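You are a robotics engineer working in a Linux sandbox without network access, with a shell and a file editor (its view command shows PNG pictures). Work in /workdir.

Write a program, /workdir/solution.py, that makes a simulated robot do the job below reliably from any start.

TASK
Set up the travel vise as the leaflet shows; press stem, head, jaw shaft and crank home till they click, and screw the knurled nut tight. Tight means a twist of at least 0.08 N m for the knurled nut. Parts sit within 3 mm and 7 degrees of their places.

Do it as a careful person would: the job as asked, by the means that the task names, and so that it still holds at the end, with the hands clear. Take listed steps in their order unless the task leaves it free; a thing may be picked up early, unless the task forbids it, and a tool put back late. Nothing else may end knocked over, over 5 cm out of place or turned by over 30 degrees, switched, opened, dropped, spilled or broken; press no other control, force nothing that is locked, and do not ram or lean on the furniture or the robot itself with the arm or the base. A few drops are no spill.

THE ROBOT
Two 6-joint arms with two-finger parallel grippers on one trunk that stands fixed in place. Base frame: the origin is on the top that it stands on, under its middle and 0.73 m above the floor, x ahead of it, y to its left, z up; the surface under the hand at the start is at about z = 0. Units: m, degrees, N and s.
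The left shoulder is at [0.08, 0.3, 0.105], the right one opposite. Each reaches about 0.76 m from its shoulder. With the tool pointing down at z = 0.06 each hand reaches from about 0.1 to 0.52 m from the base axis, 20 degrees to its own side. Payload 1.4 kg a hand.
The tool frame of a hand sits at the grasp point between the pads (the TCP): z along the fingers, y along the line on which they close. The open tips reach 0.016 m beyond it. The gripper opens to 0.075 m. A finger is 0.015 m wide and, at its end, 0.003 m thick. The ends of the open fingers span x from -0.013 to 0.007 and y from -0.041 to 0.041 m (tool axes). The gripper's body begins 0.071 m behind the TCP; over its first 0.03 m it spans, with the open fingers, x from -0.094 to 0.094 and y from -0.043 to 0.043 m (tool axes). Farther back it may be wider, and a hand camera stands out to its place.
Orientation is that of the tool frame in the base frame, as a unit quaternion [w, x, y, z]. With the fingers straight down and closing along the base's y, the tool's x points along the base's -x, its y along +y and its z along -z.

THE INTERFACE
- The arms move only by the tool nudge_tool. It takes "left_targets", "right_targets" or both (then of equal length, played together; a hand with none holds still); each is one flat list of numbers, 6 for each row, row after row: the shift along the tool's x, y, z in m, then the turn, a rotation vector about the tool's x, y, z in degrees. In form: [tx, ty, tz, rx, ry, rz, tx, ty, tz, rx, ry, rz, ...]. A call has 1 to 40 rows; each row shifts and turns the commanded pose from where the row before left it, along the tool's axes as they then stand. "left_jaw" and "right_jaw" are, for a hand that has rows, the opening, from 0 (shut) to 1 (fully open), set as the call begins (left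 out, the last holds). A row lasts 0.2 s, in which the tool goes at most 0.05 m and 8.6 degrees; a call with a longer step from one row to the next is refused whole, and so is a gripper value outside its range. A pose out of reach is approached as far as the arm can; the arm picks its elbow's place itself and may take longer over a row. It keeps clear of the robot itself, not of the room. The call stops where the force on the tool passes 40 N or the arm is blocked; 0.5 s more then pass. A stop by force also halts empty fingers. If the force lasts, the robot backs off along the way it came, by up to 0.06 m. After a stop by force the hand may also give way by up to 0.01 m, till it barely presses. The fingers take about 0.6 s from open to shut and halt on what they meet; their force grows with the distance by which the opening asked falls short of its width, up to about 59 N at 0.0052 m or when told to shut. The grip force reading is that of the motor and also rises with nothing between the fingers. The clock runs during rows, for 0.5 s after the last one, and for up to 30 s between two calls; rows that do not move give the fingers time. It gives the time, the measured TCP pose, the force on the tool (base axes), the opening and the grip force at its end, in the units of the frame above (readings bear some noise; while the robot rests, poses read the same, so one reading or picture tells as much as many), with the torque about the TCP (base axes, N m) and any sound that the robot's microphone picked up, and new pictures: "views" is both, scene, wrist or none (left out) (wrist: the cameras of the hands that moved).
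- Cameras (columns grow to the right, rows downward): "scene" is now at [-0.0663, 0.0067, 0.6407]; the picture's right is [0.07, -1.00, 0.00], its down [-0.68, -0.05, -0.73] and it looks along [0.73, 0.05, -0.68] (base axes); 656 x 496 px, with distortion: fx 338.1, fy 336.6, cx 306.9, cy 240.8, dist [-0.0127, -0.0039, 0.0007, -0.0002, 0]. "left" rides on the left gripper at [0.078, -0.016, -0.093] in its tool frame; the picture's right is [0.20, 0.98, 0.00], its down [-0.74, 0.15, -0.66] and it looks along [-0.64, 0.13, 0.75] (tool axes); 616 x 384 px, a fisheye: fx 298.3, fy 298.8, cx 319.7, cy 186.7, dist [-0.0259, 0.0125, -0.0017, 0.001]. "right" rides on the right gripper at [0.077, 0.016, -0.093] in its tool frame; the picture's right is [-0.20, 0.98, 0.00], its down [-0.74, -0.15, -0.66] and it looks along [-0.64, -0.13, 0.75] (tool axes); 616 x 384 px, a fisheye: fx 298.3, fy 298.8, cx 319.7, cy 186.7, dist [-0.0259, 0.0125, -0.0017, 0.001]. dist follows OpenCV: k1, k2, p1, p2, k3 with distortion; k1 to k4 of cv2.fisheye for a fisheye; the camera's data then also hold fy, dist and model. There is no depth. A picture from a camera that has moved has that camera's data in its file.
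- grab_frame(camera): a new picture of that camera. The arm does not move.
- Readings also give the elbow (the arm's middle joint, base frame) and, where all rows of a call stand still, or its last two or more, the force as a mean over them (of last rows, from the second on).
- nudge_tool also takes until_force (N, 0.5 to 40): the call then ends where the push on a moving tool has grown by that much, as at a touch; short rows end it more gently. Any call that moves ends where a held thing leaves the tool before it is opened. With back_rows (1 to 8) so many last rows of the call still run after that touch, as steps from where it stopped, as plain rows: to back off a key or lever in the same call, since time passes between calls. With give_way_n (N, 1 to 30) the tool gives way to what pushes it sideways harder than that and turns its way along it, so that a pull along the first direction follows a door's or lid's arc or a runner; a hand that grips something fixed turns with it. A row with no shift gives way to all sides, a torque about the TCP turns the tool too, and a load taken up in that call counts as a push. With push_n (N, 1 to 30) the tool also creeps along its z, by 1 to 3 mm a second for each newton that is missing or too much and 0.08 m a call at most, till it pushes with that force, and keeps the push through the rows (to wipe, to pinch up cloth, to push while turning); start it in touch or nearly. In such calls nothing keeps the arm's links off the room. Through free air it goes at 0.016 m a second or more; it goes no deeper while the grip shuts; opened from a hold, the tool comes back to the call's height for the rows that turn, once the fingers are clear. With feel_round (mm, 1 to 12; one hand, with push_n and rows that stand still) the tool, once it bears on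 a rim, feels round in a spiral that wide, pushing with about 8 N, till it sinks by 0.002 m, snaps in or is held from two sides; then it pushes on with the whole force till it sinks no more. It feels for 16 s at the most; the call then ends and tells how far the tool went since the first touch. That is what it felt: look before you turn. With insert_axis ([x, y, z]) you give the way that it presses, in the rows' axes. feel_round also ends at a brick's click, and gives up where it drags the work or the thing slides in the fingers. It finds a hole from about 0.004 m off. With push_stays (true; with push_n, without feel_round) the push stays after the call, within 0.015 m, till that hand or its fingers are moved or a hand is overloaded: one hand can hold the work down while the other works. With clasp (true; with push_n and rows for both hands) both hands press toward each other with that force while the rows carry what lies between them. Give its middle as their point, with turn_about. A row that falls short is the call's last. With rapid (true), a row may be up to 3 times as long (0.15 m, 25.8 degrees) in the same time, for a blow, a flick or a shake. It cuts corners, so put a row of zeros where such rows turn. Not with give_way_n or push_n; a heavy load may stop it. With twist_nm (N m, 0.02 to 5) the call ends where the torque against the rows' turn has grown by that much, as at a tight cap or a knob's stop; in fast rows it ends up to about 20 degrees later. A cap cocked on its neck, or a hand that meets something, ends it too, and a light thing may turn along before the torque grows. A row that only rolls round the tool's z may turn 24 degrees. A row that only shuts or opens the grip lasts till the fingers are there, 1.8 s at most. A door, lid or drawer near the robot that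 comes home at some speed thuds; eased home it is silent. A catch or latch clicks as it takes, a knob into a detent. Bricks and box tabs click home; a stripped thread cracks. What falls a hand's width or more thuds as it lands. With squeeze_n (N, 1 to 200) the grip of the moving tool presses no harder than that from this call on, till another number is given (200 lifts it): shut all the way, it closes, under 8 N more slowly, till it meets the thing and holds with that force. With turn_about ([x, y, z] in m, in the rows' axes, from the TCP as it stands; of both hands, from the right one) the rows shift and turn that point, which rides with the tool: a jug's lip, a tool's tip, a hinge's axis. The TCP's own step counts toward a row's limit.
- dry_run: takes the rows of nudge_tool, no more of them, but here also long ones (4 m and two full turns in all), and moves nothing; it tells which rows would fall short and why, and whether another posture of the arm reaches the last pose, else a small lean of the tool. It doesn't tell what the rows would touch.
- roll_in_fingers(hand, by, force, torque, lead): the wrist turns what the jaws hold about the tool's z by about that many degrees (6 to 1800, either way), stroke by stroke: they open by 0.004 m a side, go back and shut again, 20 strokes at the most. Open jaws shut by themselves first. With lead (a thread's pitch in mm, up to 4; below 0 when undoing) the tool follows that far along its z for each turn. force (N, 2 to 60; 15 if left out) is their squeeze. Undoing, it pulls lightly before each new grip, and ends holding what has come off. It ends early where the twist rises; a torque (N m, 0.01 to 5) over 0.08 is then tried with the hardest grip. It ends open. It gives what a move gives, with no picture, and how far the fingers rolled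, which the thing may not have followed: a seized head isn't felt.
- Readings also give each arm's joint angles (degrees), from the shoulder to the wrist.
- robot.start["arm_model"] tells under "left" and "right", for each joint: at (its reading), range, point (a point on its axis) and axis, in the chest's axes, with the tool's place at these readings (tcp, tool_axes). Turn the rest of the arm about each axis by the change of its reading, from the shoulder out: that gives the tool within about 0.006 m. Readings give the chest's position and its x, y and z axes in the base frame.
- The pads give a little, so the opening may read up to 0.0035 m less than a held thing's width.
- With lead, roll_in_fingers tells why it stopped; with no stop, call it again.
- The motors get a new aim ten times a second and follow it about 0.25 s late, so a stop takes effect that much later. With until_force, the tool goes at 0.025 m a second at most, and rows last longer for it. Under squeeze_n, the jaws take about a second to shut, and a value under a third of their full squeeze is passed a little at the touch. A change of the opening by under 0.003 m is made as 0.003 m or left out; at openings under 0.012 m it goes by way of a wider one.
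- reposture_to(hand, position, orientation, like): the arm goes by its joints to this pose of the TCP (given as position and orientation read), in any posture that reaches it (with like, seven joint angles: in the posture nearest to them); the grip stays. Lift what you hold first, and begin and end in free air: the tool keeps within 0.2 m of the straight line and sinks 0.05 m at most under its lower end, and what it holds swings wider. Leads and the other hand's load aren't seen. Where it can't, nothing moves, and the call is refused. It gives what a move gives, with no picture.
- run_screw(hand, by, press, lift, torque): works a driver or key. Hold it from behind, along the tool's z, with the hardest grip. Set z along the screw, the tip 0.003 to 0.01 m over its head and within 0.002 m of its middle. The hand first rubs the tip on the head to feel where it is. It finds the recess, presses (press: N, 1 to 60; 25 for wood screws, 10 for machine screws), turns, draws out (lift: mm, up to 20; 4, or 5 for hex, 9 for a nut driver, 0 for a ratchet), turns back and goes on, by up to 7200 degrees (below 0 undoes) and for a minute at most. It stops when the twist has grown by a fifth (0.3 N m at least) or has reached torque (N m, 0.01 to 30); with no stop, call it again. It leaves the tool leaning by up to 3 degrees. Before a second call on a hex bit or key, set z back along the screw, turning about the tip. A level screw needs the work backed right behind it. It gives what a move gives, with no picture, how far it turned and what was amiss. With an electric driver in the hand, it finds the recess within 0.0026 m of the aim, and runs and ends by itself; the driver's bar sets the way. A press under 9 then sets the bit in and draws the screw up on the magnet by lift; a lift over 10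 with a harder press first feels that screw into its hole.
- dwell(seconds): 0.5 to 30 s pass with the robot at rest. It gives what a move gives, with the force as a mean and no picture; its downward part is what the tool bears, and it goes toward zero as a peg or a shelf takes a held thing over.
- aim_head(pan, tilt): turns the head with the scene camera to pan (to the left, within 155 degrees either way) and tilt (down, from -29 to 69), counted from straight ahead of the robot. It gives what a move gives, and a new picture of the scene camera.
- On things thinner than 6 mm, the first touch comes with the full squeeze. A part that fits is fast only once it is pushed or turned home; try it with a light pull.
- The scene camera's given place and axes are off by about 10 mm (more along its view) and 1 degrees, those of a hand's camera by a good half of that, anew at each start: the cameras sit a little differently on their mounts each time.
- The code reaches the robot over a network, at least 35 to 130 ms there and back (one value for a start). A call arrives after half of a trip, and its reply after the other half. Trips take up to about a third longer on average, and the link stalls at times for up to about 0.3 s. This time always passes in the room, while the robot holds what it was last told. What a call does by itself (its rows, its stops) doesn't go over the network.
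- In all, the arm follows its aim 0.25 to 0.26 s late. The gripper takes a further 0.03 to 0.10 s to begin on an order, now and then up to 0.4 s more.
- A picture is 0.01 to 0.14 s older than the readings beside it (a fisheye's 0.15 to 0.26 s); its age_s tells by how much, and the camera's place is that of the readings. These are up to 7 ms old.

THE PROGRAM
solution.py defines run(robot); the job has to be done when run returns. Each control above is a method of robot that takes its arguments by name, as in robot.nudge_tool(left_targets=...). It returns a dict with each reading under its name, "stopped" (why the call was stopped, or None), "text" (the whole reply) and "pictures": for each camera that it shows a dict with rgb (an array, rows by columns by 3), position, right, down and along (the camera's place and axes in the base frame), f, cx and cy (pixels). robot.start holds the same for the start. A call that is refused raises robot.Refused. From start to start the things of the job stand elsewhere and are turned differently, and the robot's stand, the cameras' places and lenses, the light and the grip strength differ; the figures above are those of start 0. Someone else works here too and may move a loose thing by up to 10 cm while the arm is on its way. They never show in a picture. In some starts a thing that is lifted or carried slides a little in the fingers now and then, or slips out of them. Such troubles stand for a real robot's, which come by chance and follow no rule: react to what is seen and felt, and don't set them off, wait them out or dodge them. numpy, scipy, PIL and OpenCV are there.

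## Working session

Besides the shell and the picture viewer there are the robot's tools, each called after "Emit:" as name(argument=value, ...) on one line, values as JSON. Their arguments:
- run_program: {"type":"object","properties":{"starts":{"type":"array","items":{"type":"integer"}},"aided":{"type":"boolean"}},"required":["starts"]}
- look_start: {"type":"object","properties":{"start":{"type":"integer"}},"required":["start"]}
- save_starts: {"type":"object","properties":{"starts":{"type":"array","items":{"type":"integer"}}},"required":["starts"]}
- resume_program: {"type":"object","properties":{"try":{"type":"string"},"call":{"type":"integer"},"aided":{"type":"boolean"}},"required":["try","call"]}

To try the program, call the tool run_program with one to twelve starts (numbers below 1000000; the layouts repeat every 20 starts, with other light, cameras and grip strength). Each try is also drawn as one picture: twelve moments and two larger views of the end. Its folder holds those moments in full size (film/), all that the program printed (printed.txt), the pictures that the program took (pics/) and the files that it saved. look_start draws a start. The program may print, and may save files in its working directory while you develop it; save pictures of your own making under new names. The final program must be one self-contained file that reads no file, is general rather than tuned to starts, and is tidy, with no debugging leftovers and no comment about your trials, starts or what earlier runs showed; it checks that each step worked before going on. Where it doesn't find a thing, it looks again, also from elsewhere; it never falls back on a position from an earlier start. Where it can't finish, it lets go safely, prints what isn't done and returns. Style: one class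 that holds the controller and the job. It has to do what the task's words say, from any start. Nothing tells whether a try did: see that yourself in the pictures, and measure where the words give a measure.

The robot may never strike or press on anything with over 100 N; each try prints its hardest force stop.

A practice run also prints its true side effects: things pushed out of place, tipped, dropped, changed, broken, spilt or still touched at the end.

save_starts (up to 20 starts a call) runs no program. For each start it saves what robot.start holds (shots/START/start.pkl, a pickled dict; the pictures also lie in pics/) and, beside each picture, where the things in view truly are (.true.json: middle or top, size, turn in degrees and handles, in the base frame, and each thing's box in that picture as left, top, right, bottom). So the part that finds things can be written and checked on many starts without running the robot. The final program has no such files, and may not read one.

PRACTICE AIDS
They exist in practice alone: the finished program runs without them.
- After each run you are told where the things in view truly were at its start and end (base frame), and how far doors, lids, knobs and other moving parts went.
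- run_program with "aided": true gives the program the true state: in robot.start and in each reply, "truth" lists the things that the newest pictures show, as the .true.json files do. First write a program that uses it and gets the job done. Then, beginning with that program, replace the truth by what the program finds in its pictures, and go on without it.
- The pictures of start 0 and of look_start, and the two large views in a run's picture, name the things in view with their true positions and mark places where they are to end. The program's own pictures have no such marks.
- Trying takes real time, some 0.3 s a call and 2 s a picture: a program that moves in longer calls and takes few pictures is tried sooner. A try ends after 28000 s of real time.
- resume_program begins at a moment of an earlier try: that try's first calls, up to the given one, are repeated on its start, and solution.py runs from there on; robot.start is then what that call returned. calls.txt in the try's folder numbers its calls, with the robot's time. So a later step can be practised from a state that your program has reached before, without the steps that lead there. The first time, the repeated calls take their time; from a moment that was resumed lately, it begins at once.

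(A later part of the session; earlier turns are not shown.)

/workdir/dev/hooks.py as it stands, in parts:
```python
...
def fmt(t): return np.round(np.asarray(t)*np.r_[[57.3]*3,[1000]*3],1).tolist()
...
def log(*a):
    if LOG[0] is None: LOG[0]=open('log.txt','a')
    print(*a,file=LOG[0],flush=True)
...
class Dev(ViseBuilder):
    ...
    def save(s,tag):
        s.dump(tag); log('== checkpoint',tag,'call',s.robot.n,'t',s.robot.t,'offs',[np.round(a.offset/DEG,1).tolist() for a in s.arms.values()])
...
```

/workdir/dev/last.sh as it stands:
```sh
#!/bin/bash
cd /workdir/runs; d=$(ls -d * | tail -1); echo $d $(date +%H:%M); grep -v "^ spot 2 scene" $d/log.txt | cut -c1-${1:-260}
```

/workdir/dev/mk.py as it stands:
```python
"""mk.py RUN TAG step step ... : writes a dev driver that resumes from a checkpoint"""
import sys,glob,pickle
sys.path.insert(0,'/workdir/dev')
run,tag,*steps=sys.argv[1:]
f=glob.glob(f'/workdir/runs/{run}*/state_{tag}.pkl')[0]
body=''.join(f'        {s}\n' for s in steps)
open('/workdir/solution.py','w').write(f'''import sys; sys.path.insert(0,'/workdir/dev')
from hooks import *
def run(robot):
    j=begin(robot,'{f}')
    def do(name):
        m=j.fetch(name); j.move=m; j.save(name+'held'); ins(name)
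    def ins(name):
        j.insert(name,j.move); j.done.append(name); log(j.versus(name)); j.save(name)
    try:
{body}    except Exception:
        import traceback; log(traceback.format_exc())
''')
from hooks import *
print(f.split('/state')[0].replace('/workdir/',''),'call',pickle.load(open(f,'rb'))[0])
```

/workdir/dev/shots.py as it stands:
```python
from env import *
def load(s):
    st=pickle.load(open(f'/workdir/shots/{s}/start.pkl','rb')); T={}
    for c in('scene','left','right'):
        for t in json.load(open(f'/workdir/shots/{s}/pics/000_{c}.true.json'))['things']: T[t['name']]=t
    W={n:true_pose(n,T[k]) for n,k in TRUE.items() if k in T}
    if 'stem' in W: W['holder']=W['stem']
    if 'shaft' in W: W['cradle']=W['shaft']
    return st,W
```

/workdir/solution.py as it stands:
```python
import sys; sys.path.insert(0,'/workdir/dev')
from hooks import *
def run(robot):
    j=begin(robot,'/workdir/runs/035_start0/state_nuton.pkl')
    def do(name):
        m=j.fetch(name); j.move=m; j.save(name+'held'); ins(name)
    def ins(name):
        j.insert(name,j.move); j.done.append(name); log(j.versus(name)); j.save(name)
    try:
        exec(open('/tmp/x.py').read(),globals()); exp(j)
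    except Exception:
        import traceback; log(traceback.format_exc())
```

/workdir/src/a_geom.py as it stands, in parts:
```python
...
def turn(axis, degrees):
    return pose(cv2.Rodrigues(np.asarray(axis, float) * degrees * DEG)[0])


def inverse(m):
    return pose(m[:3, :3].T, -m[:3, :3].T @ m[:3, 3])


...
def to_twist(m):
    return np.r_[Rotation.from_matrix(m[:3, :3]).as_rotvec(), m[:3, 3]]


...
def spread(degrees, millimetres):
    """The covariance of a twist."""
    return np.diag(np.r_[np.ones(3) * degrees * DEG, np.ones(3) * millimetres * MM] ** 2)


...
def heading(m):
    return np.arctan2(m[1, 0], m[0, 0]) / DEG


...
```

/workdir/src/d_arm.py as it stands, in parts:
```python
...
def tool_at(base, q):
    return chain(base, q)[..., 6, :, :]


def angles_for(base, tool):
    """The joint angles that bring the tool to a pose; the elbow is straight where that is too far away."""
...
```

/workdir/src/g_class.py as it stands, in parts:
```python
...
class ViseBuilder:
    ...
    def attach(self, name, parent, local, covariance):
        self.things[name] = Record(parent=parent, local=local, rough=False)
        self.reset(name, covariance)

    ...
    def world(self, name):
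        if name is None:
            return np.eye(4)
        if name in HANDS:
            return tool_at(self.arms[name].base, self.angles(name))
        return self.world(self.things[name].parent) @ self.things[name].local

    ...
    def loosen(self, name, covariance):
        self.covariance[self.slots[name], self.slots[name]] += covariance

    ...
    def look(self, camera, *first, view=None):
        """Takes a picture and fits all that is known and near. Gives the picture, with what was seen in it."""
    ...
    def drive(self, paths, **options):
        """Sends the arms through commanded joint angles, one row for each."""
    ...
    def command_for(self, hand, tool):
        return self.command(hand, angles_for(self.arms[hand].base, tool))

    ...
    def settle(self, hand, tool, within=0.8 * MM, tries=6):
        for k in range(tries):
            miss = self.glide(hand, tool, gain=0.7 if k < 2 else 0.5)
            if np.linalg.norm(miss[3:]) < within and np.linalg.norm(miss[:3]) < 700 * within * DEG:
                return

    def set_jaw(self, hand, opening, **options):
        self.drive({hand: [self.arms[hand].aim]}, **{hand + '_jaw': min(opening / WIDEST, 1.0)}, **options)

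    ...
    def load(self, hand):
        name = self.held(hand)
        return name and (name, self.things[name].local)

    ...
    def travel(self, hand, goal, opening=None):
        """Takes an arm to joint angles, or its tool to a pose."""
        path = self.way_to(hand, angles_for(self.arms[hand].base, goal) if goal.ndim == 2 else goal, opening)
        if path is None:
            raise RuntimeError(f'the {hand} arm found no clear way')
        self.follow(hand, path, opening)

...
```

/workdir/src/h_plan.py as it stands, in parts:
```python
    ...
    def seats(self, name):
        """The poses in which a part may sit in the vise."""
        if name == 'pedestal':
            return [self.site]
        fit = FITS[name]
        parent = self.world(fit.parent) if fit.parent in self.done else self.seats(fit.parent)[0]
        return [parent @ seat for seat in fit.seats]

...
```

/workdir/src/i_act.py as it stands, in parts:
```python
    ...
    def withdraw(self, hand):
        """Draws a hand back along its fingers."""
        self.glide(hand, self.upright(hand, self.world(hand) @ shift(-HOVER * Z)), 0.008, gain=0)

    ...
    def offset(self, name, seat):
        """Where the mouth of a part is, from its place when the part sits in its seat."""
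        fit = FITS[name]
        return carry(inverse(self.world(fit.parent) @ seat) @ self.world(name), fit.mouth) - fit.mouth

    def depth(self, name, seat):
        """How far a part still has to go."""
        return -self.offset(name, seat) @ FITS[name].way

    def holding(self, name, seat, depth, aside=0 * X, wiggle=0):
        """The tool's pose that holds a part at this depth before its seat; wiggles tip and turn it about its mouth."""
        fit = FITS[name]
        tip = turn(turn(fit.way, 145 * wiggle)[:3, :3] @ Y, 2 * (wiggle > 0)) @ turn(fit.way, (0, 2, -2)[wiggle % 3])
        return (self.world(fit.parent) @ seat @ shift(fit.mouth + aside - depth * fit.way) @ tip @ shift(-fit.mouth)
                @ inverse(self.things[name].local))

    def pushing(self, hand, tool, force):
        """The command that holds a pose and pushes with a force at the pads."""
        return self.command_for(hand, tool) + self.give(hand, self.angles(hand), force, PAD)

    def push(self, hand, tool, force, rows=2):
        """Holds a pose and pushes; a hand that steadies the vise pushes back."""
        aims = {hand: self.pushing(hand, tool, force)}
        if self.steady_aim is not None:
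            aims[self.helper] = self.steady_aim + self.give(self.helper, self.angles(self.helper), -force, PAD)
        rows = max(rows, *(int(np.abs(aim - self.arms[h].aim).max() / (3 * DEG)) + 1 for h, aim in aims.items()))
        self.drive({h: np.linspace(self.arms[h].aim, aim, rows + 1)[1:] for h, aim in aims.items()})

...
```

Emit:
resume_program(try="035_start0", call=867, aided=true)

```text
start 0: the program ran to its end; ended at 1064 s after 33 calls; force stops 0; side effects: tv nut is still touched; picture: runs/038_start0/film.png
truly, at the start (base frame, m): vise pedestal middle [0.458, -0.019, 0.016], turned -177.0 degrees; brass sleeve middle [0.467, 0.079, 0.018], turned -114.0 degrees; bobbin rest middle [0.292, 0.137, 0.023], turned 70.0 degrees; sight screen middle [0.45, -0.23, 0.033], turned 129.0 degrees; square stem middle [0.485, 0.17, 0.06], turned -90.0 degrees; vise head middle [0.345, -0.186, 0.011], turned -93.0 degrees; jaw shaft middle [0.305, -0.03, 0.024], turned 90.0 degrees; rotary crank middle [0.421, 0.211, 0.008], turned 131.0 degrees; knurled nut middle [0.373, -0.12, 0.007], turned -169.0 degrees; sun gear middle [0.39, 0.315, 0.021], turned -80.0 degrees; crank knob middle [0.318, 0.312, 0.01], turned -90.0 degrees; planet gear middle [0.475, 0.325, 0.006], turned -67.0 degrees; planet gear middle [0.405, 0.39, 0.006], turned -44.0 degrees; crank arm middle [0.314, 0.397, 0.009], turned -102.0 degrees; planet gear middle [0.485, 0.405, 0.006], turned -90.0 degrees; pin cap middle [0.303, 0.49, 0.006], turned -90.0 degrees
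truly, at the end (base frame, m): vise pedestal middle [0.178, -0.073, 0.016], turned -88.0 degrees; brass sleeve middle [0.178, -0.038, 0.05], turned -178.0 degrees; bobbin rest middle [0.18, -0.102, 0.089], turned -88.0 degrees; sight screen middle [0.198, -0.094, 0.113], turned -88.0 degrees; square stem middle [0.177, -0.038, 0.066], turned -178.0 degrees; vise head middle [0.177, -0.038, 0.129], turned -87.0 degrees; jaw shaft middle [0.179, -0.07, 0.134], turned 32.0 degrees; rotary crank middle [0.175, -0.005, 0.121], turned 138.0 degrees; knurled nut middle [0.175, -0.037, 0.159], turned -157.0 degrees; crank knob middle [0.318, 0.315, 0.01], turned -90.0 degrees; sun gear middle [0.39, 0.315, 0.021], turned -80.0 degrees
```

```bash
cd /workdir; dev/last.sh
```

```text
038_start0 01:10
[('knurled ', [0.176, -0.037, 0.159], -158.0, 1, [0.152, 0.166]), ('vise hea', [0.177, -0.038, 0.129], -88.0, 1, [0.106, 0.153])]
1.5 7.3(1.7,-0.1) 7.2(1.6,-0.2) 7.6(-0.3,-0.5) 7.2(0.5,-0.4)
2 7.2(1.6,-0.1) 7.2(1.4,-0.2) 7.2(-0.2,-0.5) 7.3(0.0,-0.4)
2.5 7.2(2.0,-0.3) 7.1(1.5,-0.6) 7.1(-0.2,-0.7) 7.4(0.5,-0.3)
3 7.0(2.2,-0.3) 7.0(1.9,-0.5) 7.4(-0.0,-0.6) 7.4(-0.1,-0.2)
3.5 7.2(1.9,-0.4) 7.2(1.7,-0.6) 7.3(-0.9,-0.7) 7.3(-0.1,-0.4)
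4 7.2(1.5,-0.1) 7.1(1.7,-0.5) 7.2(-1.3,-0.5) 7.3(-0.8,-0.2)
6.8(0.1,-0.2) [('knurled ', [0.175, -0.037, 0.159], -157.0, 2, [0.152, 0.166]), ('vise hea', [0.177, -0.038, 0.129], -87.0, 1, [0.106, 0.153])]
4 6.5(0.2,-0.1)
6 6.3(0.3,-0.1)
8 6.0(-0.1,0.0)
[('knurled ', [0.175, -0.037, 0.159], -157.0, 1, [0.152, 0.166]), ('vise hea', [0.177, -0.038, 0.129], -87.0, 1, [0.106, 0.153])]
 look 899 l pede 76 d1.3,0.2; scre 75; rest 80; shaf 79 d0.6,0.1; head 66; cran 84; slee 75; nut 81  
 look 900 r scre 72; shaf 63; head 72  
== checkpoint x call 900 t 1063.1 offs [[-0.5, 0.8, -0.3, 2.3, -2.7, -2.3], [0.2, 0.6, -0.5, 1.9, 0.4, -1.4]]
```

```bash
cd /workdir; cat > /tmp/x.py <<'E'
def exp(j):
    name='nut'; fit=FITS[name]; m=j.move; hand=m.hand; seat=fit.seats[m.seat]; way=j.way(name)
    def st():
        a=j.arms[hand]; o=j.offset(name,seat)*1000; tw=to_twist(inverse(tool_at(a.base,a.q))@tool_at(a.base,a.aim))[:3]
        return f"{o[2]:.2f}({o[0]:.1f},{o[1]:.1f}) T{j.now[hand+'_ft_torque'][2]:.2f} lag{(j.world(hand)[:3,:3]@tw)@way/DEG:.1f}"
    def truth():
        j.robot.grab_frame(camera='right'); T={t['name']:t for t in j.robot.truth}
        return str([(k[:8],T[k]['centre'],T[k]['yaw'],T[k]['tilt'],T[k]['foot_top_z']) for k in('knurled nut','vise head') if k in T])
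    def at(a,d): return j.holding(name,seat@turn(fit.way,a),d)
    for a in range(-120,121,20): log(a,np.round((angles_for(j.arms[hand].base,at(a,.007))-j.arms[hand].offset)/DEG))
    d=j.depth(name,seat)
    j.drive({hand:[j.pushing(hand,at(a,d+2*MM),0*way) for a in np.linspace(-45,-80,8)]})
    j.settle(hand,at(-80,d+2*MM),.4*MM)
    for F in (0,1,2,4): j.push(hand,at(-80,d-1*MM),F*way); log(F,st())
    log(truth())
    for a0 in range(-80,80,20):
        j.drive({hand:[j.pushing(hand,at(a,d-1*MM),4*way) for a in np.linspace(a0,a0+20,5)[1:]]}); log(a0+20,st(),np.round(j.arms[hand].q/DEG))
    log(truth())
    for F in (0,-1,-2,-3): j.push(hand,at(80,d+.5*MM),F*way); log(F,st())
    log(truth())
    j.look(hand); j.look('right'); j.save('x')
E
python dev/mk.py 035 nuton "exec(open('/tmp/x.py').read(),globals()); exp(j)"
```

```text
runs/035_start0 call 867
```

Emit:
resume_program(try="035_start0", call=867, aided=true)

```text
start 0: the program ran to its end; ended at 1057 s after 28 calls; force stops 0; side effects: tv nut is still touched; picture: runs/039_start0/film.png
truly, at the start (base frame, m): vise pedestal middle [0.458, -0.019, 0.016], turned -177.0 degrees; brass sleeve middle [0.467, 0.079, 0.018], turned -114.0 degrees; bobbin rest middle [0.292, 0.137, 0.023], turned 70.0 degrees; sight screen middle [0.45, -0.23, 0.033], turned 129.0 degrees; square stem middle [0.485, 0.17, 0.06], turned -90.0 degrees; vise head middle [0.345, -0.186, 0.011], turned -93.0 degrees; jaw shaft middle [0.305, -0.03, 0.024], turned 90.0 degrees; rotary crank middle [0.421, 0.211, 0.008], turned 131.0 degrees; knurled nut middle [0.373, -0.12, 0.007], turned -169.0 degrees; sun gear middle [0.39, 0.315, 0.021], turned -80.0 degrees; crank knob middle [0.318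, 0.312, 0.01], turned -90.0 degrees; planet gear middle [0.475, 0.325, 0.006], turned -67.0 degrees; planet gear middle [0.405, 0.39, 0.006], turned -44.0 degrees; crank arm middle [0.314, 0.397, 0.009], turned -102.0 degrees; planet gear middle [0.485, 0.405, 0.006], turned -90.0 degrees; pin cap middle [0.303, 0.49, 0.006], turned -90.0 degrees
truly, at the end (base frame, m): vise pedestal middle [0.178, -0.073, 0.016], turned -88.0 degrees; brass sleeve middle [0.177, -0.038, 0.05], turned -178.0 degrees; bobbin rest middle [0.18, -0.102, 0.089], turned -88.0 degrees; sight screen middle [0.198, -0.093, 0.113], turned -88.0 degrees; square stem middle [0.177, -0.038, 0.066], turned -178.0 degrees; vise head middle [0.177, -0.038, 0.129], turned -89.0 degrees; jaw shaft middle [0.177, -0.07, 0.134], turned 15.0 degrees; rotary crank middle [0.176, -0.005, 0.12], turned 123.0 degrees; knurled nut middle [0.176, -0.038, 0.156], turned 78.0 degrees; crank knob middle [0.318, 0.315, 0.01], turned -90.0 degrees; sun gear middle [0.39, 0.315, 0.021], turned -80.0 degrees
```

```bash
cd /workdir; dev/last.sh
```

```text
039_start0 01:12
-120 [ -74.   23.   64.   99.   76. -121.]
-100 [ -74.   20.   69.   91.   73. -100.]
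-80 [-74.  16.  74.  83.  73. -79.]
-60 [-74.  13.  79.  75.  76. -58.]
-40 [-73.  10.  82.  69.  81. -37.]
-20 [-72.   9.  84.  65.  87. -17.]
0 [-71.   8.  84.  64.  94.   3.]
20 [-70.   9.  83.  66. 100.  23.]
40 [-69.  11.  81.  71. 106.  43.]
60 [-69.  14.  77.  77. 110.  64.]
80 [-69.  18.  72.  85. 112.  85.]
100 [-69.  21.  67.  94. 111. 106.]
120 [-69.  25.  62. 101. 108. 127.]
0 7.58(0.6,-0.3) T0.03 lag-0.2
1 4.06(1.2,1.6) T0.02 lag0.0
2 4.19(0.4,0.7) T-0.01 lag-0.1
4 3.88(0.1,0.6) T-0.03 lag-0.1
[('knurled ', [0.176, -0.037, 0.156], -122.0, 1, [0.149, 0.163]), ('vise hea', [0.177, -0.037, 0.129], -88.0, 1, [0.106, 0.153])]
-60 3.91(0.6,0.1) T0.04 lag0.3 [-74.  13.  79.  75.  76. -58.]
-40 3.88(0.7,-0.4) T0.06 lag0.2 [-73.  10.  82.  68.  80. -37.]
-20 3.86(1.1,-0.7) T0.05 lag0.5 [-72.   9.  84.  65.  86. -17.]
0 3.53(1.0,-0.9) T0.07 lag0.4 [-71.   9.  85.  64.  93.   3.]
20 3.48(0.4,-1.3) T0.03 lag0.2 [-70.   9.  84.  65. 100.  23.]
40 3.49(-0.3,-1.2) T0.04 lag0.1 [-70.  11.  82.  69. 106.  43.]
60 3.50(-1.1,-1.4) T0.03 lag0.2 [-69.  14.  77.  76. 110.  64.]
80 3.51(-1.5,-0.6) T0.04 lag0.1 [-69.  18.  73.  85. 112.  85.]
[('knurled ', [0.176, -0.038, 0.156], 78.0, 1, [0.148, 0.163]), ('vise hea', [0.177, -0.038, 0.129], -89.0, 1, [0.106, 0.152])]
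0 4.01(-0.7,-1.2) T0.05 lag0.1
-1 3.93(-1.0,-1.4) T0.05 lag0.1
-2 4.12(-0.9,-1.4) T0.03 lag0.0
-3 4.22(-1.0,-1.6) T0.02 lag0.1
[('knurled ', [0.176, -0.038, 0.156], 78.0, 1, [0.149, 0.163]), ('vise hea', [0.177, -0.038, 0.129], -89.0, 1, [0.106, 0.153])]
 look 894 l pede 67 d1.3,0.2; scre 83 d0.8,0.2; rest 76; shaf 63; head 74; cran 86; slee 75; nut 88  
 look 895 r scre 73; shaf 70 d0.6,0.2; head 78  
== checkpoint x call 895 t 1056.7 offs [[-0.5, 0.8, -0.2, 2.3, -2.7, -2.3], [0.2, 0.6, -0.5, 1.9, 0.4, -1.4]]
```

```bash
cd /workdir; cat > /tmp/x.py <<'E'
def exp(j):
    name='nut'; fit=FITS[name]; m=j.move; hand=m.hand; seat=fit.seats[m.seat]; way=j.way(name)
    def st():
        a=j.arms[hand]; o=j.offset(name,seat)*1000; tw=to_twist(inverse(tool_at(a.base,a.q))@tool_at(a.base,a.aim))[:3]
        return f"{o[2]:.1f} T{j.now[hand+'_ft_torque'][2]:.2f} L{(j.world(hand)[:3,:3]@tw)@way/DEG:.1f}"
    def truth():
        j.robot.grab_frame(camera='right'); T={t['name']:t for t in j.robot.truth}
        return str([(k[:8],T[k]['centre'][2],T[k]['yaw'],T[k]['tilt']) for k in('knurled nut','vise head','vise pedestal') if k in T])
    def at(a,d): return j.holding(name,seat@turn(fit.way,a),d)
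    d=j.depth(name,seat)
    for k in range(12):
        j.push(hand,j.world(hand),0*X)
        j.set_jaw(hand,0.028)
        j.drive({hand:[j.command_for(hand,at(a,d)) for a in np.linspace(80,-80,23)[1:]]})
        j.settle(hand,at(-80,d),.5*MM)
        j.set_jaw(hand,0,squeeze_n=30); out=[f'w{j.arms[hand].opening*1000:.1f}']
        for a0 in range(-80,80,40):
            j.drive({hand:[j.pushing(hand,at(a,d-.3*MM),1*way) for a in np.linspace(a0,a0+40,7)[1:]]}); out.append(st())
        d=max(j.depth(name,seat),1*MM)
        log(k,' | '.join(out),truth())
        if j.now[hand+'_ft_torque'][2]>.13: break
    j.look(hand); j.look('right'); j.save('x')
E
python dev/mk.py 039 x "exec(open('/tmp/x.py').read(),globals()); exp(j)"
```

```text
runs/039_start0 call 895
```

Emit:
resume_program(try="039_start0", call=895, aided=true)

```text
start 0: the program ran to its end; ended at 1295 s after 175 calls; force stops 0; side effects: tv nut is still touched; picture: runs/040_start0/film.png
truly, at the start (base frame, m): vise pedestal middle [0.458, -0.019, 0.016], turned -177.0 degrees; brass sleeve middle [0.467, 0.079, 0.018], turned -114.0 degrees; bobbin rest middle [0.292, 0.137, 0.023], turned 70.0 degrees; sight screen middle [0.45, -0.23, 0.033], turned 129.0 degrees; square stem middle [0.485, 0.17, 0.06], turned -90.0 degrees; vise head middle [0.345, -0.186, 0.011], turned -93.0 degrees; jaw shaft middle [0.305, -0.03, 0.024], turned 90.0 degrees; rotary crank middle [0.421, 0.211, 0.008], turned 131.0 degrees; knurled nut middle [0.373, -0.12, 0.007], turned -169.0 degrees; sun gear middle [0.39, 0.315, 0.021], turned -80.0 degrees; crank knob middle [0.318, 0.312, 0.01], turned -90.0 degrees; planet gear middle [0.475, 0.325, 0.006], turned -67.0 degrees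; planet gear middle [0.405, 0.39, 0.006], turned -44.0 degrees; crank arm middle [0.314, 0.397, 0.009], turned -102.0 degrees; planet gear middle [0.485, 0.405, 0.006], turned -90.0 degrees; pin cap middle [0.303, 0.49, 0.006], turned -90.0 degrees
truly, at the end (base frame, m): vise pedestal middle [0.178, -0.073, 0.016], turned -88.0 degrees; brass sleeve middle [0.177, -0.038, 0.05], turned -178.0 degrees; bobbin rest middle [0.18, -0.102, 0.089], turned -88.0 degrees; sight screen middle [0.198, -0.093, 0.113], turned -88.0 degrees; square stem middle [0.177, -0.038, 0.066], turned -178.0 degrees; vise head middle [0.177, -0.038, 0.129], turned -90.0 degrees; jaw shaft middle [0.177, -0.069, 0.134], turned -9.0 degrees; rotary crank middle [0.176, -0.005, 0.12], turned -73.0 degrees; knurled nut middle [0.176, -0.037, 0.151], turned -37.0 degrees; crank knob middle [0.318, 0.315, 0.01], turned -90.0 degrees; sun gear middle [0.39, 0.315, 0.021], turned -80.0 degrees
```

```bash
cd /workdir; dev/last.sh
```

```text
040_start0 01:16
 jaw 904 left 0 -> 17.0 27.7
0 w17.0 | 4.1 T0.04 L0.1 | 3.8 T0.02 L0.4 | 3.6 T0.05 L0.6 | 3.4 T0.04 L0.5 [('knurled ', 0.155, -82.0, 2), ('vise hea', 0.129, -89.0, 2), ('vise ped', 0.016, -88.0, 0)]
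 jaw 918 left 0 -> 17.0 29.2
1 w17.0 | 3.0 T0.02 L0.6 | 3.2 T0.03 L0.3 | 2.4 T0.03 L0.3 | 2.4 T0.03 L0.2 [('knurled ', 0.155, 118.0, 1), ('vise hea', 0.129, -90.0, 1), ('vise ped', 0.016, -88.0, 0)]
 jaw 930 left 0 -> 17.0 28.6
2 w17.0 | 2.5 T0.02 L0.3 | 2.4 T0.02 L0.5 | 2.0 T0.05 L0.5 | 1.9 T0.03 L0.4 [('knurled ', 0.155, -41.0, 2), ('vise hea', 0.129, -90.0, 2), ('vise ped', 0.016, -88.0, 0)]
 jaw 945 left 0 -> 17.0 28.9
3 w17.0 | 1.2 T0.07 L0.6 | 1.0 T0.04 L0.2 | 0.7 T0.05 L0.4 | 0.8 T0.02 L0.2 [('knurled ', 0.154, 159.0, 1), ('vise hea', 0.129, -90.0, 1), ('vise ped', 0.016, -88.0, 0)]
 jaw 960 left 0 -> 17.0 27.6
4 w17.0 | 1.7 T0.08 L0.6 | 1.6 T0.04 L0.6 | 1.3 T0.09 L0.4 | 1.0 T0.05 L0.6 [('knurled ', 0.154, 0.0, 2), ('vise hea', 0.129, -90.0, 2), ('vise ped', 0.016, -88.0, 0)]
 jaw 975 left 0 -> 17.0 28.4
5 w17.0 | 1.0 T0.04 L0.5 | 0.7 T0.03 L0.3 | 0.6 T0.03 L0.3 | 0.2 T0.01 L0.5 [('knurled ', 0.154, -159.0, 1), ('vise hea', 0.129, -90.0, 1), ('vise ped', 0.016, -88.0, 0)]
 jaw 990 left 0 -> 17.0 28.4
6 w17.0 | 0.8 T0.05 L0.5 | 0.6 T0.05 L0.3 | 0.2 T0.06 L0.3 | -0.1 T0.03 L0.5 [('knurled ', 0.153, 42.0, 2), ('vise hea', 0.129, -90.0, 1), ('vise ped', 0.016, -88.0, 0)]
 jaw 1005 left 0 -> 17.0 28.4
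7 w17.0 | 0.2 T0.04 L0.4 | 0.1 T0.08 L0.7 | -0.4 T0.01 L0.4 | -0.5 T0.06 L0.4 [('knurled ', 0.153, -118.0, 2), ('vise hea', 0.129, -90.0, 2), ('vise ped', 0.016, -88.0, 0)]
 jaw 1020 left 0 -> 17.0 27.7
8 w17.0 | -0.4 T0.02 L0.7 | -0.1 T0.07 L0.3 | -0.6 T0.06 L0.5 | -1.0 T0.00 L0.4 [('knurled ', 0.153, 82.0, 1), ('vise hea', 0.129, -90.0, 1), ('vise ped', 0.016, -88.0, 0)]
 jaw 1034 left 0 -> 17.0 28.0
9 w17.0 | 0.6 T0.03 L0.5 | 0.3 T0.06 L0.5 | 0.3 T0.05 L0.4 | -0.1 T0.02 L0.6 [('knurled ', 0.152, -77.0, 2), ('vise hea', 0.129, -90.0, 2), ('vise ped', 0.016, -88.0, 0)]
 jaw 1048 left 0 -> 17.0 28.5
10 w17.0 | 0.9 T-0.01 L0.4 | 0.8 T0.08 L0.7 | 0.4 T0.04 L0.5 | 0.0 T0.06 L0.6 [('knurled ', 0.152, 123.0, 1), ('vise hea', 0.129, -90.0, 1), ('vise ped', 0.016, -88.0, 0)]
 jaw 1063 left 0 -> 17.0 28.9
11 w17.0 | 0.1 T0.04 L0.6 | 0.4 T0.04 L0.3 | 0.0 T0.05 L0.8 | -0.3 T0.07 L0.7 [('knurled ', 0.151, -37.0, 2), ('vise hea', 0.129, -90.0, 2), ('vise ped', 0.016, -88.0, 0)]
 look 1069 l pede 67 d0.5,0.1; scre 82 d0.6,0.1; rest 74 d0.7,0.2; shaf 63 d0.8,0.4; head 72; cran 86 d0.5,0.4; slee 77; nut 85  
 look 1070 r scre 72 d0.6,0.1; shaf 76 d0.8,0.2; head 81  
== checkpoint x call 1070 t 1294.2 offs [[-0.5, 0.8, -0.2, 2.3, -2.7, -2.3], [0.2, 0.6, -0.5, 1.9, 0.4, -1.4]]
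```

```bash
cd /workdir; cat > /tmp/x.py <<'E'
def exp(j):
    name='nut'; fit=FITS[name]; m=j.move; hand=m.hand; seat=fit.seats[m.seat]; way=j.way(name)
    def st():
        a=j.arms[hand]; o=j.offset(name,seat)*1000; tw=to_twist(inverse(tool_at(a.base,a.q))@tool_at(a.base,a.aim))[:3]
        return f"T{j.now[hand+'_ft_torque'][2]:.2f} L{(j.world(hand)[:3,:3]@tw)@way/DEG:.1f}"
    def truth():
        j.robot.grab_frame(camera='right'); T={t['name']:t for t in j.robot.truth}
        return str([(T[k]['centre'][2],T[k]['yaw'],T[k]['tilt']) for k in('knurled nut','vise head','vise pedestal') if k in T])
    def at(a,d): return j.holding(name,seat@turn(fit.way,a),d)
    d=1*MM
    for k in range(5):
        j.push(hand,j.world(hand),0*X)
        j.set_jaw(hand,0.028)
        j.drive({hand:[j.command_for(hand,at(a,d)) for a in np.linspace(80,-80,23)[1:]]})
        j.settle(hand,at(-80,d),.5*MM)
        j.set_jaw(hand,0,squeeze_n=30); out=[f'w{j.arms[hand].opening*1000:.1f}',truth()]; hot=0
        for a0 in range(-80,80,10):
            j.drive({hand:[j.pushing(hand,at(a,d),0*way) for a in np.linspace(a0,a0+10,3)[1:]]}); out.append(st())
            if j.now[hand+'_ft_torque'][2]>.1 or hot: out.append(truth()); hot+=1
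            if hot>6: break
        log(k,' '.join(out),truth())
        if hot>6: break
    j.look(hand); j.look('right'); j.save('x')
E
python dev/mk.py 040 x "exec(open('/tmp/x.py').read(),globals()); exp(j)"
```

```text
runs/040_start0 call 1070
```

Emit:
resume_program(try="040_start0", call=1070, aided=true)

```text
start 0: the program ran to its end; ended at 1321 s after 32 calls; force stops 0; side effects: tv nut is still touched; picture: runs/041_start0/film.png
truly, at the start (base frame, m): vise pedestal middle [0.458, -0.019, 0.016], turned -177.0 degrees; brass sleeve middle [0.467, 0.079, 0.018], turned -114.0 degrees; bobbin rest middle [0.292, 0.137, 0.023], turned 70.0 degrees; sight screen middle [0.45, -0.23, 0.033], turned 129.0 degrees; square stem middle [0.485, 0.17, 0.06], turned -90.0 degrees; vise head middle [0.345, -0.186, 0.011], turned -93.0 degrees; jaw shaft middle [0.305, -0.03, 0.024], turned 90.0 degrees; rotary crank middle [0.421, 0.211, 0.008], turned 131.0 degrees; knurled nut middle [0.373, -0.12, 0.007], turned -169.0 degrees; sun gear middle [0.39, 0.315, 0.021], turned -80.0 degrees; crank knob middle [0.318, 0.312, 0.01], turned -90.0 degrees; planet gear middle [0.475, 0.325, 0.006], turned -67.0 degrees; planet gear middle [0.405, 0.39, 0.006], turned -44.0 degrees; crank arm middle [0.314, 0.397, 0.009], turned -102.0 degrees; planet gear middle [0.485, 0.405, 0.006], turned -90.0 degrees; pin cap middle [0.303, 0.49, 0.006], turned -90.0 degrees
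truly, at the end (base frame, m): vise pedestal middle [0.178, -0.073, 0.016], turned -88.0 degrees; brass sleeve middle [0.177, -0.038, 0.05], turned -178.0 degrees; bobbin rest middle [0.18, -0.102, 0.089], turned -88.0 degrees; sight screen middle [0.198, -0.093, 0.113], turned -88.0 degrees; square stem middle [0.177, -0.038, 0.066], turned -178.0 degrees; vise head middle [0.177, -0.038, 0.129], turned -94.0 degrees; jaw shaft middle [0.175, -0.07, 0.134], turned -3.0 degrees; rotary crank middle [0.179, -0.005, 0.12], turned 174.0 degrees; knurled nut middle [0.177, -0.038, 0.151], turned -128.0 degrees; crank knob middle [0.318, 0.315, 0.01], turned -90.0 degrees; sun gear middle [0.39, 0.315, 0.021], turned -80.0 degrees
```

```bash
cd /workdir; dev/last.sh 1500
```

```text
041_start0 01:21
 jaw 1076 left 0 -> 17.0 28.7
0 w17.0 [(0.151, -37.0, 1), (0.129, -90.0, 1), (0.016, -88.0, 0)] T0.07 L0.7 T0.05 L0.5 T0.04 L0.7 T0.04 L0.6 T0.01 L0.6 T0.03 L0.8 T0.10 L0.7 T0.10 L0.9 T0.14 L1.2 [(0.151, -126.0, 1), (0.129, -92.0, 1), (0.016, -88.0, 0)] T0.17 L1.4 [(0.151, -128.0, 1), (0.129, -93.0, 1), (0.016, -88.0, 0)] T0.20 L1.6 [(0.151, -128.0, 1), (0.129, -93.0, 1), (0.016, -88.0, 0)] T0.19 L1.8 [(0.151, -128.0, 1), (0.129, -94.0, 1), (0.016, -88.0, 0)] T0.09 L1.3 [(0.151, -128.0, 1), (0.129, -94.0, 1), (0.016, -88.0, 0)] T0.25 L1.7 [(0.151, -128.0, 1), (0.129, -94.0, 1), (0.016, -88.0, 0)] T0.11 L1.0 [(0.151, -128.0, 1), (0.129, -94.0, 1), (0.016, -88.0, 0)] [(0.151, -128.0, 1), (0.129, -94.0, 1), (0.016, -88.0, 0)]
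 look 1101 l pede 67; scre 85 d0.8,0.2; rest 70; cran 83 d2.4,1.3; slee 72; nut 85 d0.5,0.1 MISS ['shaft', 'head']
 look 1102 r scre 71; head 64 d0.7,0.2 MISS ['shaft']
== checkpoint x call 1102 t 1320.0 offs [[-0.5, 0.8, -0.2, 2.3, -2.7, -2.3], [0.2, 0.6, -0.5, 1.9, 0.4, -1.4]]
```

```bash
cd /workdir; cat > /tmp/x.py <<'E'
def exp(j):
    name='nut'; fit=FITS[name]; m=j.move; hand=m.hand; seat=fit.seats[m.seat]; way=j.way(name)
    def truth():
        j.robot.grab_frame(camera='right'); T={t['name']:t for t in j.robot.truth}
        return str([(T[k]['centre'][2],T[k]['yaw'],T[k]['tilt']) for k in('knurled nut','vise head','square stem','vise pedestal') if k in T])
    log(truth())
    j.set_jaw(hand,0.028); log(truth())
    j.robot.dwell(seconds=5); log(truth())
    j.attach(name, fit.parent, fit.seats[0], spread(3, 1 + 3 * np.abs(fit.way)))
    j.withdraw(hand); j.loosen('head',spread([1,1,4],.5))
    j.look(hand); j.look('right'); log(fmt(to_twist(inverse(FITS['head'].seats[0])@j.things['head'].local))); 
    for n in j.done+['nut']:
        if n in FITS: log(n,fmt(to_twist(inverse(FITS[n].seats[0])@j.things[n].local)))
    j.save('x')
E
python dev/mk.py 041 x "exec(open('/tmp/x.py').read(),globals()); exp(j)"
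```

```text
runs/041_start0 call 1102
```

Emit:
resume_program(try="041_start0", call=1102, aided=true)

```text
start 0: the program ran to its end; ended at 1330 s after 8 calls; force stops 0; side effects: none; picture: runs/042_start0/film.png
truly, at the start (base frame, m): vise pedestal middle [0.458, -0.019, 0.016], turned -177.0 degrees; brass sleeve middle [0.467, 0.079, 0.018], turned -114.0 degrees; bobbin rest middle [0.292, 0.137, 0.023], turned 70.0 degrees; sight screen middle [0.45, -0.23, 0.033], turned 129.0 degrees; square stem middle [0.485, 0.17, 0.06], turned -90.0 degrees; vise head middle [0.345, -0.186, 0.011], turned -93.0 degrees; jaw shaft middle [0.305, -0.03, 0.024], turned 90.0 degrees; rotary crank middle [0.421, 0.211, 0.008], turned 131.0 degrees; knurled nut middle [0.373, -0.12, 0.007], turned -169.0 degrees; sun gear middle [0.39, 0.315, 0.021], turned -80.0 degrees; crank knob middle [0.318, 0.312, 0.01], turned -90.0 degrees; planet gear middle [0.475, 0.325, 0.006], turned -67.0 degrees; planet gear middle [0.405, 0.39, 0.006], turned -44.0 degrees; crank arm middle [0.314, 0.397, 0.009], turned -102.0 degrees; planet gear middle [0.485, 0.405, 0.006], turned -90.0 degrees; pin cap middle [0.303, 0.49, 0.006], turned -90.0 degrees
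truly, at the end (base frame, m): vise pedestal middle [0.178, -0.073, 0.016], turned -88.0 degrees; brass sleeve middle [0.177, -0.038, 0.05], turned -178.0 degrees; bobbin rest middle [0.18, -0.102, 0.089], turned -88.0 degrees; sight screen middle [0.198, -0.093, 0.113], turned -88.0 degrees; square stem middle [0.177, -0.038, 0.066], turned -178.0 degrees; vise head middle [0.177, -0.038, 0.129], turned -92.0 degrees; jaw shaft middle [0.176, -0.07, 0.134], turned 7.0 degrees; rotary crank middle [0.178, -0.005, 0.12], turned 167.0 degrees; knurled nut middle [0.177, -0.038, 0.151], turned -126.0 degrees; crank knob middle [0.318, 0.315, 0.01], turned -90.0 degrees; sun gear middle [0.39, 0.315, 0.021], turned -80.0 degrees
```

```bash
cd /workdir; dev/last.sh 1500
```

```text
042_start0 01:22
[(0.151, -128.0, 1), (0.129, -94.0, 1), (0.066, -178.0, 0), (0.016, -88.0, 0)]
[(0.151, -126.0, 0), (0.129, -92.0, 0), (0.066, -178.0, 0), (0.016, -88.0, 0)]
[(0.151, -126.0, 0), (0.129, -92.0, 0), (0.066, -178.0, 0), (0.016, -88.0, 0)]
 look 1109 l pede 57 d2.4,0.4; scre 82 d0.6,0.1; rest 71; shaf 61 d0.9,1.6; head 76; cran 85 d0.7,0.8; nut 82 d0.8,3.0  
 look 1110 r scre 70; shaf 62; head 78; nut 75 d0.5,0.7  
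[-0.3, -0.3, -2.1, -0.1, 0.8, 0.5]
stem [-0.4, -0.5, -89.0, 0.1, 0.1, 1.2]
sleeve [-0.4, -0.4, 89.1, -0.1, 0.7, -0.4]
rest [-1.8, 2.2, -0.1, -0.3, 0.3, 0.6]
screen [-2.6, 2.0, 0.1, 0.6, 0.5, 1.0]
head [-0.3, -0.3, -2.1, -0.1, 0.8, 0.5]
shaft [0.7, 0.5, -1.1, 0.5, -0.7, 0.4]
crank [-0.7, 1.0, -1.1, -0.1, 0.5, 0.4]
nut [1.1, 3.0, -0.1, 0.0, 0.2, 0.3]
== checkpoint x call 1110 t 1329.0 offs [[-0.5, 0.8, -0.2, 2.3, -2.7, -2.3], [0.2, 0.6, -0.5, 1.9, 0.4, -1.4]]
```

```bash
cd /workdir
cat > /tmp/x.py <<'E'
def exp(j):
    name='nut'; fit=FITS[name]; m=j.move; hand=m.hand; seat=fit.seats[m.seat]; way=j.way(name)
    def st():
        a=j.arms[hand]; o=j.offset(name,seat)*1000; tw=to_twist(inverse(tool_at(a.base,a.q))@tool_at(a.base,a.aim))[:3]
        return f"T{j.now[hand+'_ft_torque'][2]:.2f} L{(j.world(hand)[:3,:3]@tw)@way/DEG:.1f}"
    def truth():
        j.robot.grab_frame(camera='right'); T={t['name']:t for t in j.robot.truth}
        return str([(T[k]['yaw']) for k in('knurled nut','vise head','vise pedestal') if k in T])
    def at(a,d): return j.holding(name,seat@turn(fit.way,a),d)
    d=2*MM
    for k,(sq,tw) in enumerate(((30,.08),(30,.08),(30,.12),(40,.15),(50,.2),(200,.3))):
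        j.push(hand,j.world(hand),0*X)
        j.set_jaw(hand,0.028)
        j.travel(hand,at(-80,d)) if 0 else j.drive({hand:[j.command_for(hand,at(a,d)) for a in np.linspace(-heading(inverse(j.world('head')@seat)@j.world(name)),-80,23)[1:]]})
        j.settle(hand,at(-80,d),.5*MM)
        j.set_jaw(hand,0,squeeze_n=sq); out=[f'w{j.arms[hand].opening*1000:.1f}',truth()]
        try: j.drive({hand:[j.command_for(hand,at(a,d)) for a in np.linspace(-80,80,25)[1:]]},twist_nm=tw)
        except RuntimeError as e: out.append(str(e))
        log(k,sq,tw,' '.join(out),st(),f"a{-heading(inverse(j.world('head')@seat)@j.world(name)):.0f}",truth())
        if k==0: log(j.now['text'])
E
python dev/mk.py 040 x "exec(open('/tmp/x.py').read(),globals()); exp(j)"
```

```text
runs/040_start0 call 1070
```

Emit:
resume_program(try="040_start0", call=1070, aided=true)

```text
start 0: the program ran to its end; ended at 1380 s after 73 calls; force stops 0; side effects: tv nut is still touched; picture: runs/043_start0/film.png
truly, at the start (base frame, m): vise pedestal middle [0.458, -0.019, 0.016], turned -177.0 degrees; brass sleeve middle [0.467, 0.079, 0.018], turned -114.0 degrees; bobbin rest middle [0.292, 0.137, 0.023], turned 70.0 degrees; sight screen middle [0.45, -0.23, 0.033], turned 129.0 degrees; square stem middle [0.485, 0.17, 0.06], turned -90.0 degrees; vise head middle [0.345, -0.186, 0.011], turned -93.0 degrees; jaw shaft middle [0.305, -0.03, 0.024], turned 90.0 degrees; rotary crank middle [0.421, 0.211, 0.008], turned 131.0 degrees; knurled nut middle [0.373, -0.12, 0.007], turned -169.0 degrees; sun gear middle [0.39, 0.315, 0.021], turned -80.0 degrees; crank knob middle [0.318, 0.312, 0.01], turned -90.0 degrees; planet gear middle [0.475, 0.325, 0.006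], turned -67.0 degrees; planet gear middle [0.405, 0.39, 0.006], turned -44.0 degrees; crank arm middle [0.314, 0.397, 0.009], turned -102.0 degrees; planet gear middle [0.485, 0.405, 0.006], turned -90.0 degrees; pin cap middle [0.303, 0.49, 0.006], turned -90.0 degrees
truly, at the end (base frame, m): vise pedestal middle [0.178, -0.073, 0.016], turned -88.0 degrees; brass sleeve middle [0.177, -0.038, 0.05], turned -178.0 degrees; bobbin rest middle [0.18, -0.101, 0.089], turned -88.0 degrees; sight screen middle [0.198, -0.093, 0.113], turned -88.0 degrees; square stem middle [0.177, -0.038, 0.066], turned -178.0 degrees; vise head middle [0.177, -0.037, 0.129], turned -93.0 degrees; jaw shaft middle [0.176, -0.069, 0.135], turned -38.0 degrees; rotary crank middle [0.178, -0.004, 0.12], turned -149.0 degrees; knurled nut middle [0.177, -0.037, 0.151], turned -127.0 degrees; crank knob middle [0.318, 0.315, 0.01], turned -90.0 degrees
```

```bash
cd /workdir; dev/last.sh 500
```

```text
043_start0 01:24
 jaw 1079 left 0 -> 17.0 28.9
   # 1081 nudge_tool stopped in row 12 (left hand): the torque grew by the amount asked; the commanded pose is now the measured one stopped in row 12 (left hand): the torque grew by the amount asked; the commanded pose is now the measured one
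0 30 0.08 w17.0 [-37.0, -90.0, -88.0] stopped in row 12 (left hand): the torque grew by the amount asked; the commanded pose is now the measured one T-0.12 L0.0 a-7 [-111.0, -90.0, -88.0]
t: 1310.7
left_position: [0.1685, -0.0428, 0.1715]
left_orientation: [0.15, 0.556, 0.807, -0.131]
left_force: [0.6, -1.1, -0.8]
left_ft_torque: [0.03, 0.01, -0.12]
left_gripper_width: 0.017
left_grasp_force: 28.7
left_joint angles: [71.3, 8.3, 0.0, 85.5, 63.3, 88.3, 2.5]
left_elbow: [0.0789, 0.245, 0.366]
right_position: [0.1642, -0.1284, 0.1853]
right_orientation: [-0.513, 0.653, -0.478, -0.286]
right_force: [0.5, -0.1, -0.4]
right_ft_torque: [0.01, 0.01, -0.01]
right_gripper_width: 0.0751
right_grasp_force: 0.1
right_joint angles: [23.2, -65.2, 0.0, 145.7, 42.5, 34.9, -52.6]
right_elbow: [-0.142, -0.3869, 0.216]
left joints allow a turn about the tool's z of: [120.0, -120.0]
chest position: [-0.0, 0.0, 0.1051]
chest axes: [[1.0, 0.0, 0.0], [0.0, 1.0, 0.0], [0.0, 0.0, 1.0]]
head pan, tilt: [0.0, 52.1]
stopped in row 12 (left hand): the torque grew by the amount asked; the commanded pose is now the measured one
 settle 1085 1091 [-0.5, -0.1, 0.1, 0.8, 0.7, 2.0]
 jaw 1092 left 0 -> 17.0 28.0
   # 1094 nudge_tool stopped in row 3 (left hand): the torque grew by the amount asked; the commanded pose is now the measured one stopped in row 3 (left hand): the torque grew by the amount asked; the commanded pose is now the measured one
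1 30 0.08 w17.0 [-111.0, -90.0, -88.0] stopped in row 3 (left hand): the torque grew by the amount asked; the commanded pose is now the measured one T-0.03 L0.0 a-72 [-117.0, -89.0, -88.0]
 jaw 1103 left 0 -> 17.0 28.5
   # 1105 nudge_tool stopped in row 3 (left hand): the torque grew by the amount asked; the commanded pose is now the measured one stopped in row 3 (left hand): the torque grew by the amount asked; the commanded pose is now the measured one
2 30 0.12 w17.0 [-117.0, -89.0, -88.0] stopped in row 3 (left hand): the torque grew by the amount asked; the commanded pose is now the measured one T-0.04 L0.0 a-67 [-120.0, -91.0, -88.0]
 jaw 1116 left 0 -> 17.0 35.1
   # 1118 nudge_tool stopped in row 5 (left hand): the torque grew by the amount asked; the commanded pose is now the measured one stopped in row 5 (left hand): the torque grew by the amount asked; the commanded pose is now the measured one
3 40 0.15 w17.0 [-120.0, -91.0, -88.0] stopped in row 5 (left hand): the torque grew by the amount asked; the commanded pose is now the measured one T-0.05 L0.0 a-58 [-125.0, -91.0, -88.0]
 jaw 1127 left 0 -> 16.7 41.2
   # 1129 nudge_tool stopped in row 3 (left hand): the torque grew by the amount asked; the commanded pose is now the measured one stopped in row 3 (left hand): the torque grew by the amount asked; the commanded pose is now the measured one
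4 50 0.2 w16.7 [-125.0, -91.0, -88.0] stopped in row 3 (left hand): the torque grew by the amount asked; the commanded pose is now the measured one T-0.07 L0.0 a-76 [-123.0, -89.0, -88.0]
 jaw 1140 left 0 -> 16.5 58.7
   # 1142 nudge_tool stopped in row 6 (left hand): the torque grew by the amount asked; the commanded pose is now the measured one stopped in row 6 (left hand): the torque grew by the amount asked; the commanded pose is now the measured one
5 200 0.3 w16.5 [-123.0, -89.0, -88.0] stopped in row 6 (left hand): the torque grew by the amount asked; the commanded pose is now the measured one T0.06 L0.0 a-55 [-127.0, -93.0, -88.0]
```

```bash
cd /workdir; cat dev/t11.py; python - <<'E'
import json,glob
for s in range(20):
    T={}
    for f in glob.glob(f'shots/{s}/pics/*.true.json'):
        d=json.load(open(f))
        for t in d if isinstance(d,list) else d['things']: T[(t['name'],tuple(t['centre']))]=t
    mine=['vise pedestal','square stem','brass sleeve','bobbin rest','sight screen','vise head','jaw shaft','rotary crank','knurled nut']
    P={k[0]:k[1] for k in T if k[0] in mine}
    print(s,' '.join(f"{n.split()[1][:4]}({P[n][0]*100:.0f},{P[n][1]*100:.0f})" for n in mine if n in P),'| other y',[round(f([k[1][1] for k in T if k[0] not in mine]),2) for f in (min,max)],'x',round(min(k[1][0] for k in T if k[0] not in mine),2))
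E
```

```text
from shots import *
class R: pass
def world_of(s):
    st,W=load(s); r=R(); r.start=st; j=ViseBuilder(r)
    for h in HANDS: j.arms[h].q=j.arms[h].aim=PARKED[h]
    for n in LOOKS: j.lay(n,W[n],1,1)
    T={t['name']:t for t in json.load(open(f'/workdir/shots/{s}/pics/000_scene.true.json'))['things']}
    c=W['cradle'][:3,3]
    for k in(0,1): j.attach(f'leaflet {k}',None,shift([c[0]+.225,c[1]+.55*k,0]),spread(1,1))
    return j
if __name__=='__main__':
  for s in map(int,sys.argv[1:]):
    j=world_of(s); out=f'{s}:'
    def show(n,m,t): return f" {n[:3]}{m.hand[0].upper()}{'' if m.seat is not None else '>'}{m.cost:.1f}"+(f'({t:.0f}s)' if t>3 else '')
    for n in LOOKS:
        if n!='pedestal' and distance_to(WORK_ROOM,j.site,np.c_[carry(j.world(n),LOAD_BALLS[n][:,:3]),LOAD_BALLS[n][:,3]])<0:
            t=time.time()
            try: m=j.plan(n,True); j.lay(n,m.place,1,1); out+=show(n,m,time.time()-t)
            except RuntimeError as e: out+=f' {n}!!'
    out+=' |'
    for n in ['pedestal',*FITS]:
        for k in range(4):
            t=time.time()
            try: m=j.plan(n)
            except RuntimeError as e: out+=f' {n}!!({time.time()-t:.0f}s)'; break
            out+=show(n,m,time.time()-t)
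            if m.seat is not None: break
            j.lay(n,m.place,1,1)
        if n=='pedestal': j.lay(n,j.site,1,1)
        else: j.attach(n,FITS[n].parent,FITS[n].seats[0],spread(1,1))
        j.done.append(n)
    print(out,flush=True)
0 pede(46,-2) stem(48,17) slee(47,8) rest(29,14) scre(45,-23) head(34,-19) shaf(30,-3) cran(42,21) nut(37,-12) | other y [0.31, 0.49] x 0.3
1 pede(14,-2) stem(44,22) slee(20,29) rest(21,-18) scre(34,-29) head(40,-12) shaf(26,2) cran(30,13) nut(25,-11) | other y [0.36, 0.54] x 0.25
2 pede(39,-3) stem(44,22) slee(39,25) rest(34,-21) scre(14,4) head(34,15) shaf(26,2) cran(22,17) nut(42,14) | other y [0.36, 0.54] x 0.25
3 pede(18,-3) stem(48,17) slee(50,-1) rest(26,-19) scre(43,-28) head(38,-5) shaf(30,-3) cran(36,17) nut(20,20) | other y [0.31, 0.49] x 0.3
4 pede(19,17) stem(48,22) slee(45,8) rest(19,-3) scre(44,-21) head(46,0) shaf(30,2) cran(26,33) nut(36,-6) | other y [0.36, 0.54] x 0.3
5 pede(43,-7) stem(48,12) slee(46,5) rest(20,-10) scre(39,-28) head(36,19) shaf(30,-8) cran(33,7) nut(22,1) | other y [0.26, 0.44] x 0.3
6 pede(42,-7) stem(48,17) slee(27,7) rest(40,-24) scre(15,-4) head(27,23) shaf(30,-3) cran(38,8) nut(29,-13) | other y [0.31, 0.49] x 0.3
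7 pede(37,13) stem(48,17) slee(50,24) rest(35,-15) scre(20,-4) head(36,-2) shaf(30,-3) cran(49,4) nut(24,6) | other y [0.31, 0.49] x 0.3
8 pede(43,-12) stem(48,12) slee(40,-24) rest(28,-33) scre(50,-36) head(30,14) shaf(30,-8) cran(55,20) nut(21,-2) | other y [0.26, 0.44] x 0.3
9 pede(30,18) stem(48,17) slee(41,5) rest(20,-22) scre(51,-34) head(51,24) shaf(30,-3) cran(47,10) nut(39,-12) | other y [0.31, 0.49] x 0.3
10 pede(40,-6) stem(48,17) slee(33,10) rest(19,-10) scre(41,-26) head(50,5) shaf(30,-3) cran(28,19) nut(42,13) | other y [0.31, 0.49] x 0.3
11 pede(40,-17) stem(48,7) slee(48,-26) rest(21,-9) scre(38,-38) head(46,-2) shaf(30,-13) cran(41,10) nut(35,-3) | other y [0.21, 0.39] x 0.3
12 pede(42,-22) stem(48,-3) slee(44,4) rest(24,-36) scre(44,-44) head(23,-17) shaf(30,-23) cran(25,-3) nut(59,3) | other y [0.12, 0.34] x 0.3
13 pede(13,-1) stem(44,22) slee(30,-4) rest(38,-27) scre(40,-3) head(33,10) shaf(26,2) cran(22,19) nut(16,10) | other y [0.36, 0.54] x 0.25
14 pede(45,-2) stem(48,17) slee(40,15) rest(22,-15) scre(45,-23) head(29,21) shaf(30,-3) cran(37,21) nut(17,-3) | other y [0.31, 0.49] x 0.3
15 pede(45,-10) stem(48,7) slee(43,6) rest(45,-46) scre(32,-32) head(54,16) shaf(30,-13) cran(31,0) nut(29,-24) | other y [0.21, 0.39] x 0.3
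16 pede(38,4) stem(44,22) slee(39,15) rest(24,-16) scre(46,-29) head(31,18) shaf(26,2) cran(18,4) nut(42,-16) | other y [0.36, 0.54] x 0.25
17 pede(42,-3) stem(48,17) slee(47,-15) rest(24,-19) scre(42,-27) head(52,-7) shaf(30,-3) cran(23,3) nut(18,-3) | other y [0.31, 0.49] x 0.3
18 pede(44,-36) stem(48,-13) slee(36,-9) rest(20,-44) scre(42,-55) head(40,-15) shaf(30,-33) cran(32,-22) nut(47,-21) | other y [0.09, 0.43] x 0.3
19 pede(33,21) stem(48,22) slee(47,16) rest(24,-13) scre(43,-14) head(57,30) shaf(30,2) cran(48,32) nut(35,-0) | other y [0.36, 0.54] x 0.3
```

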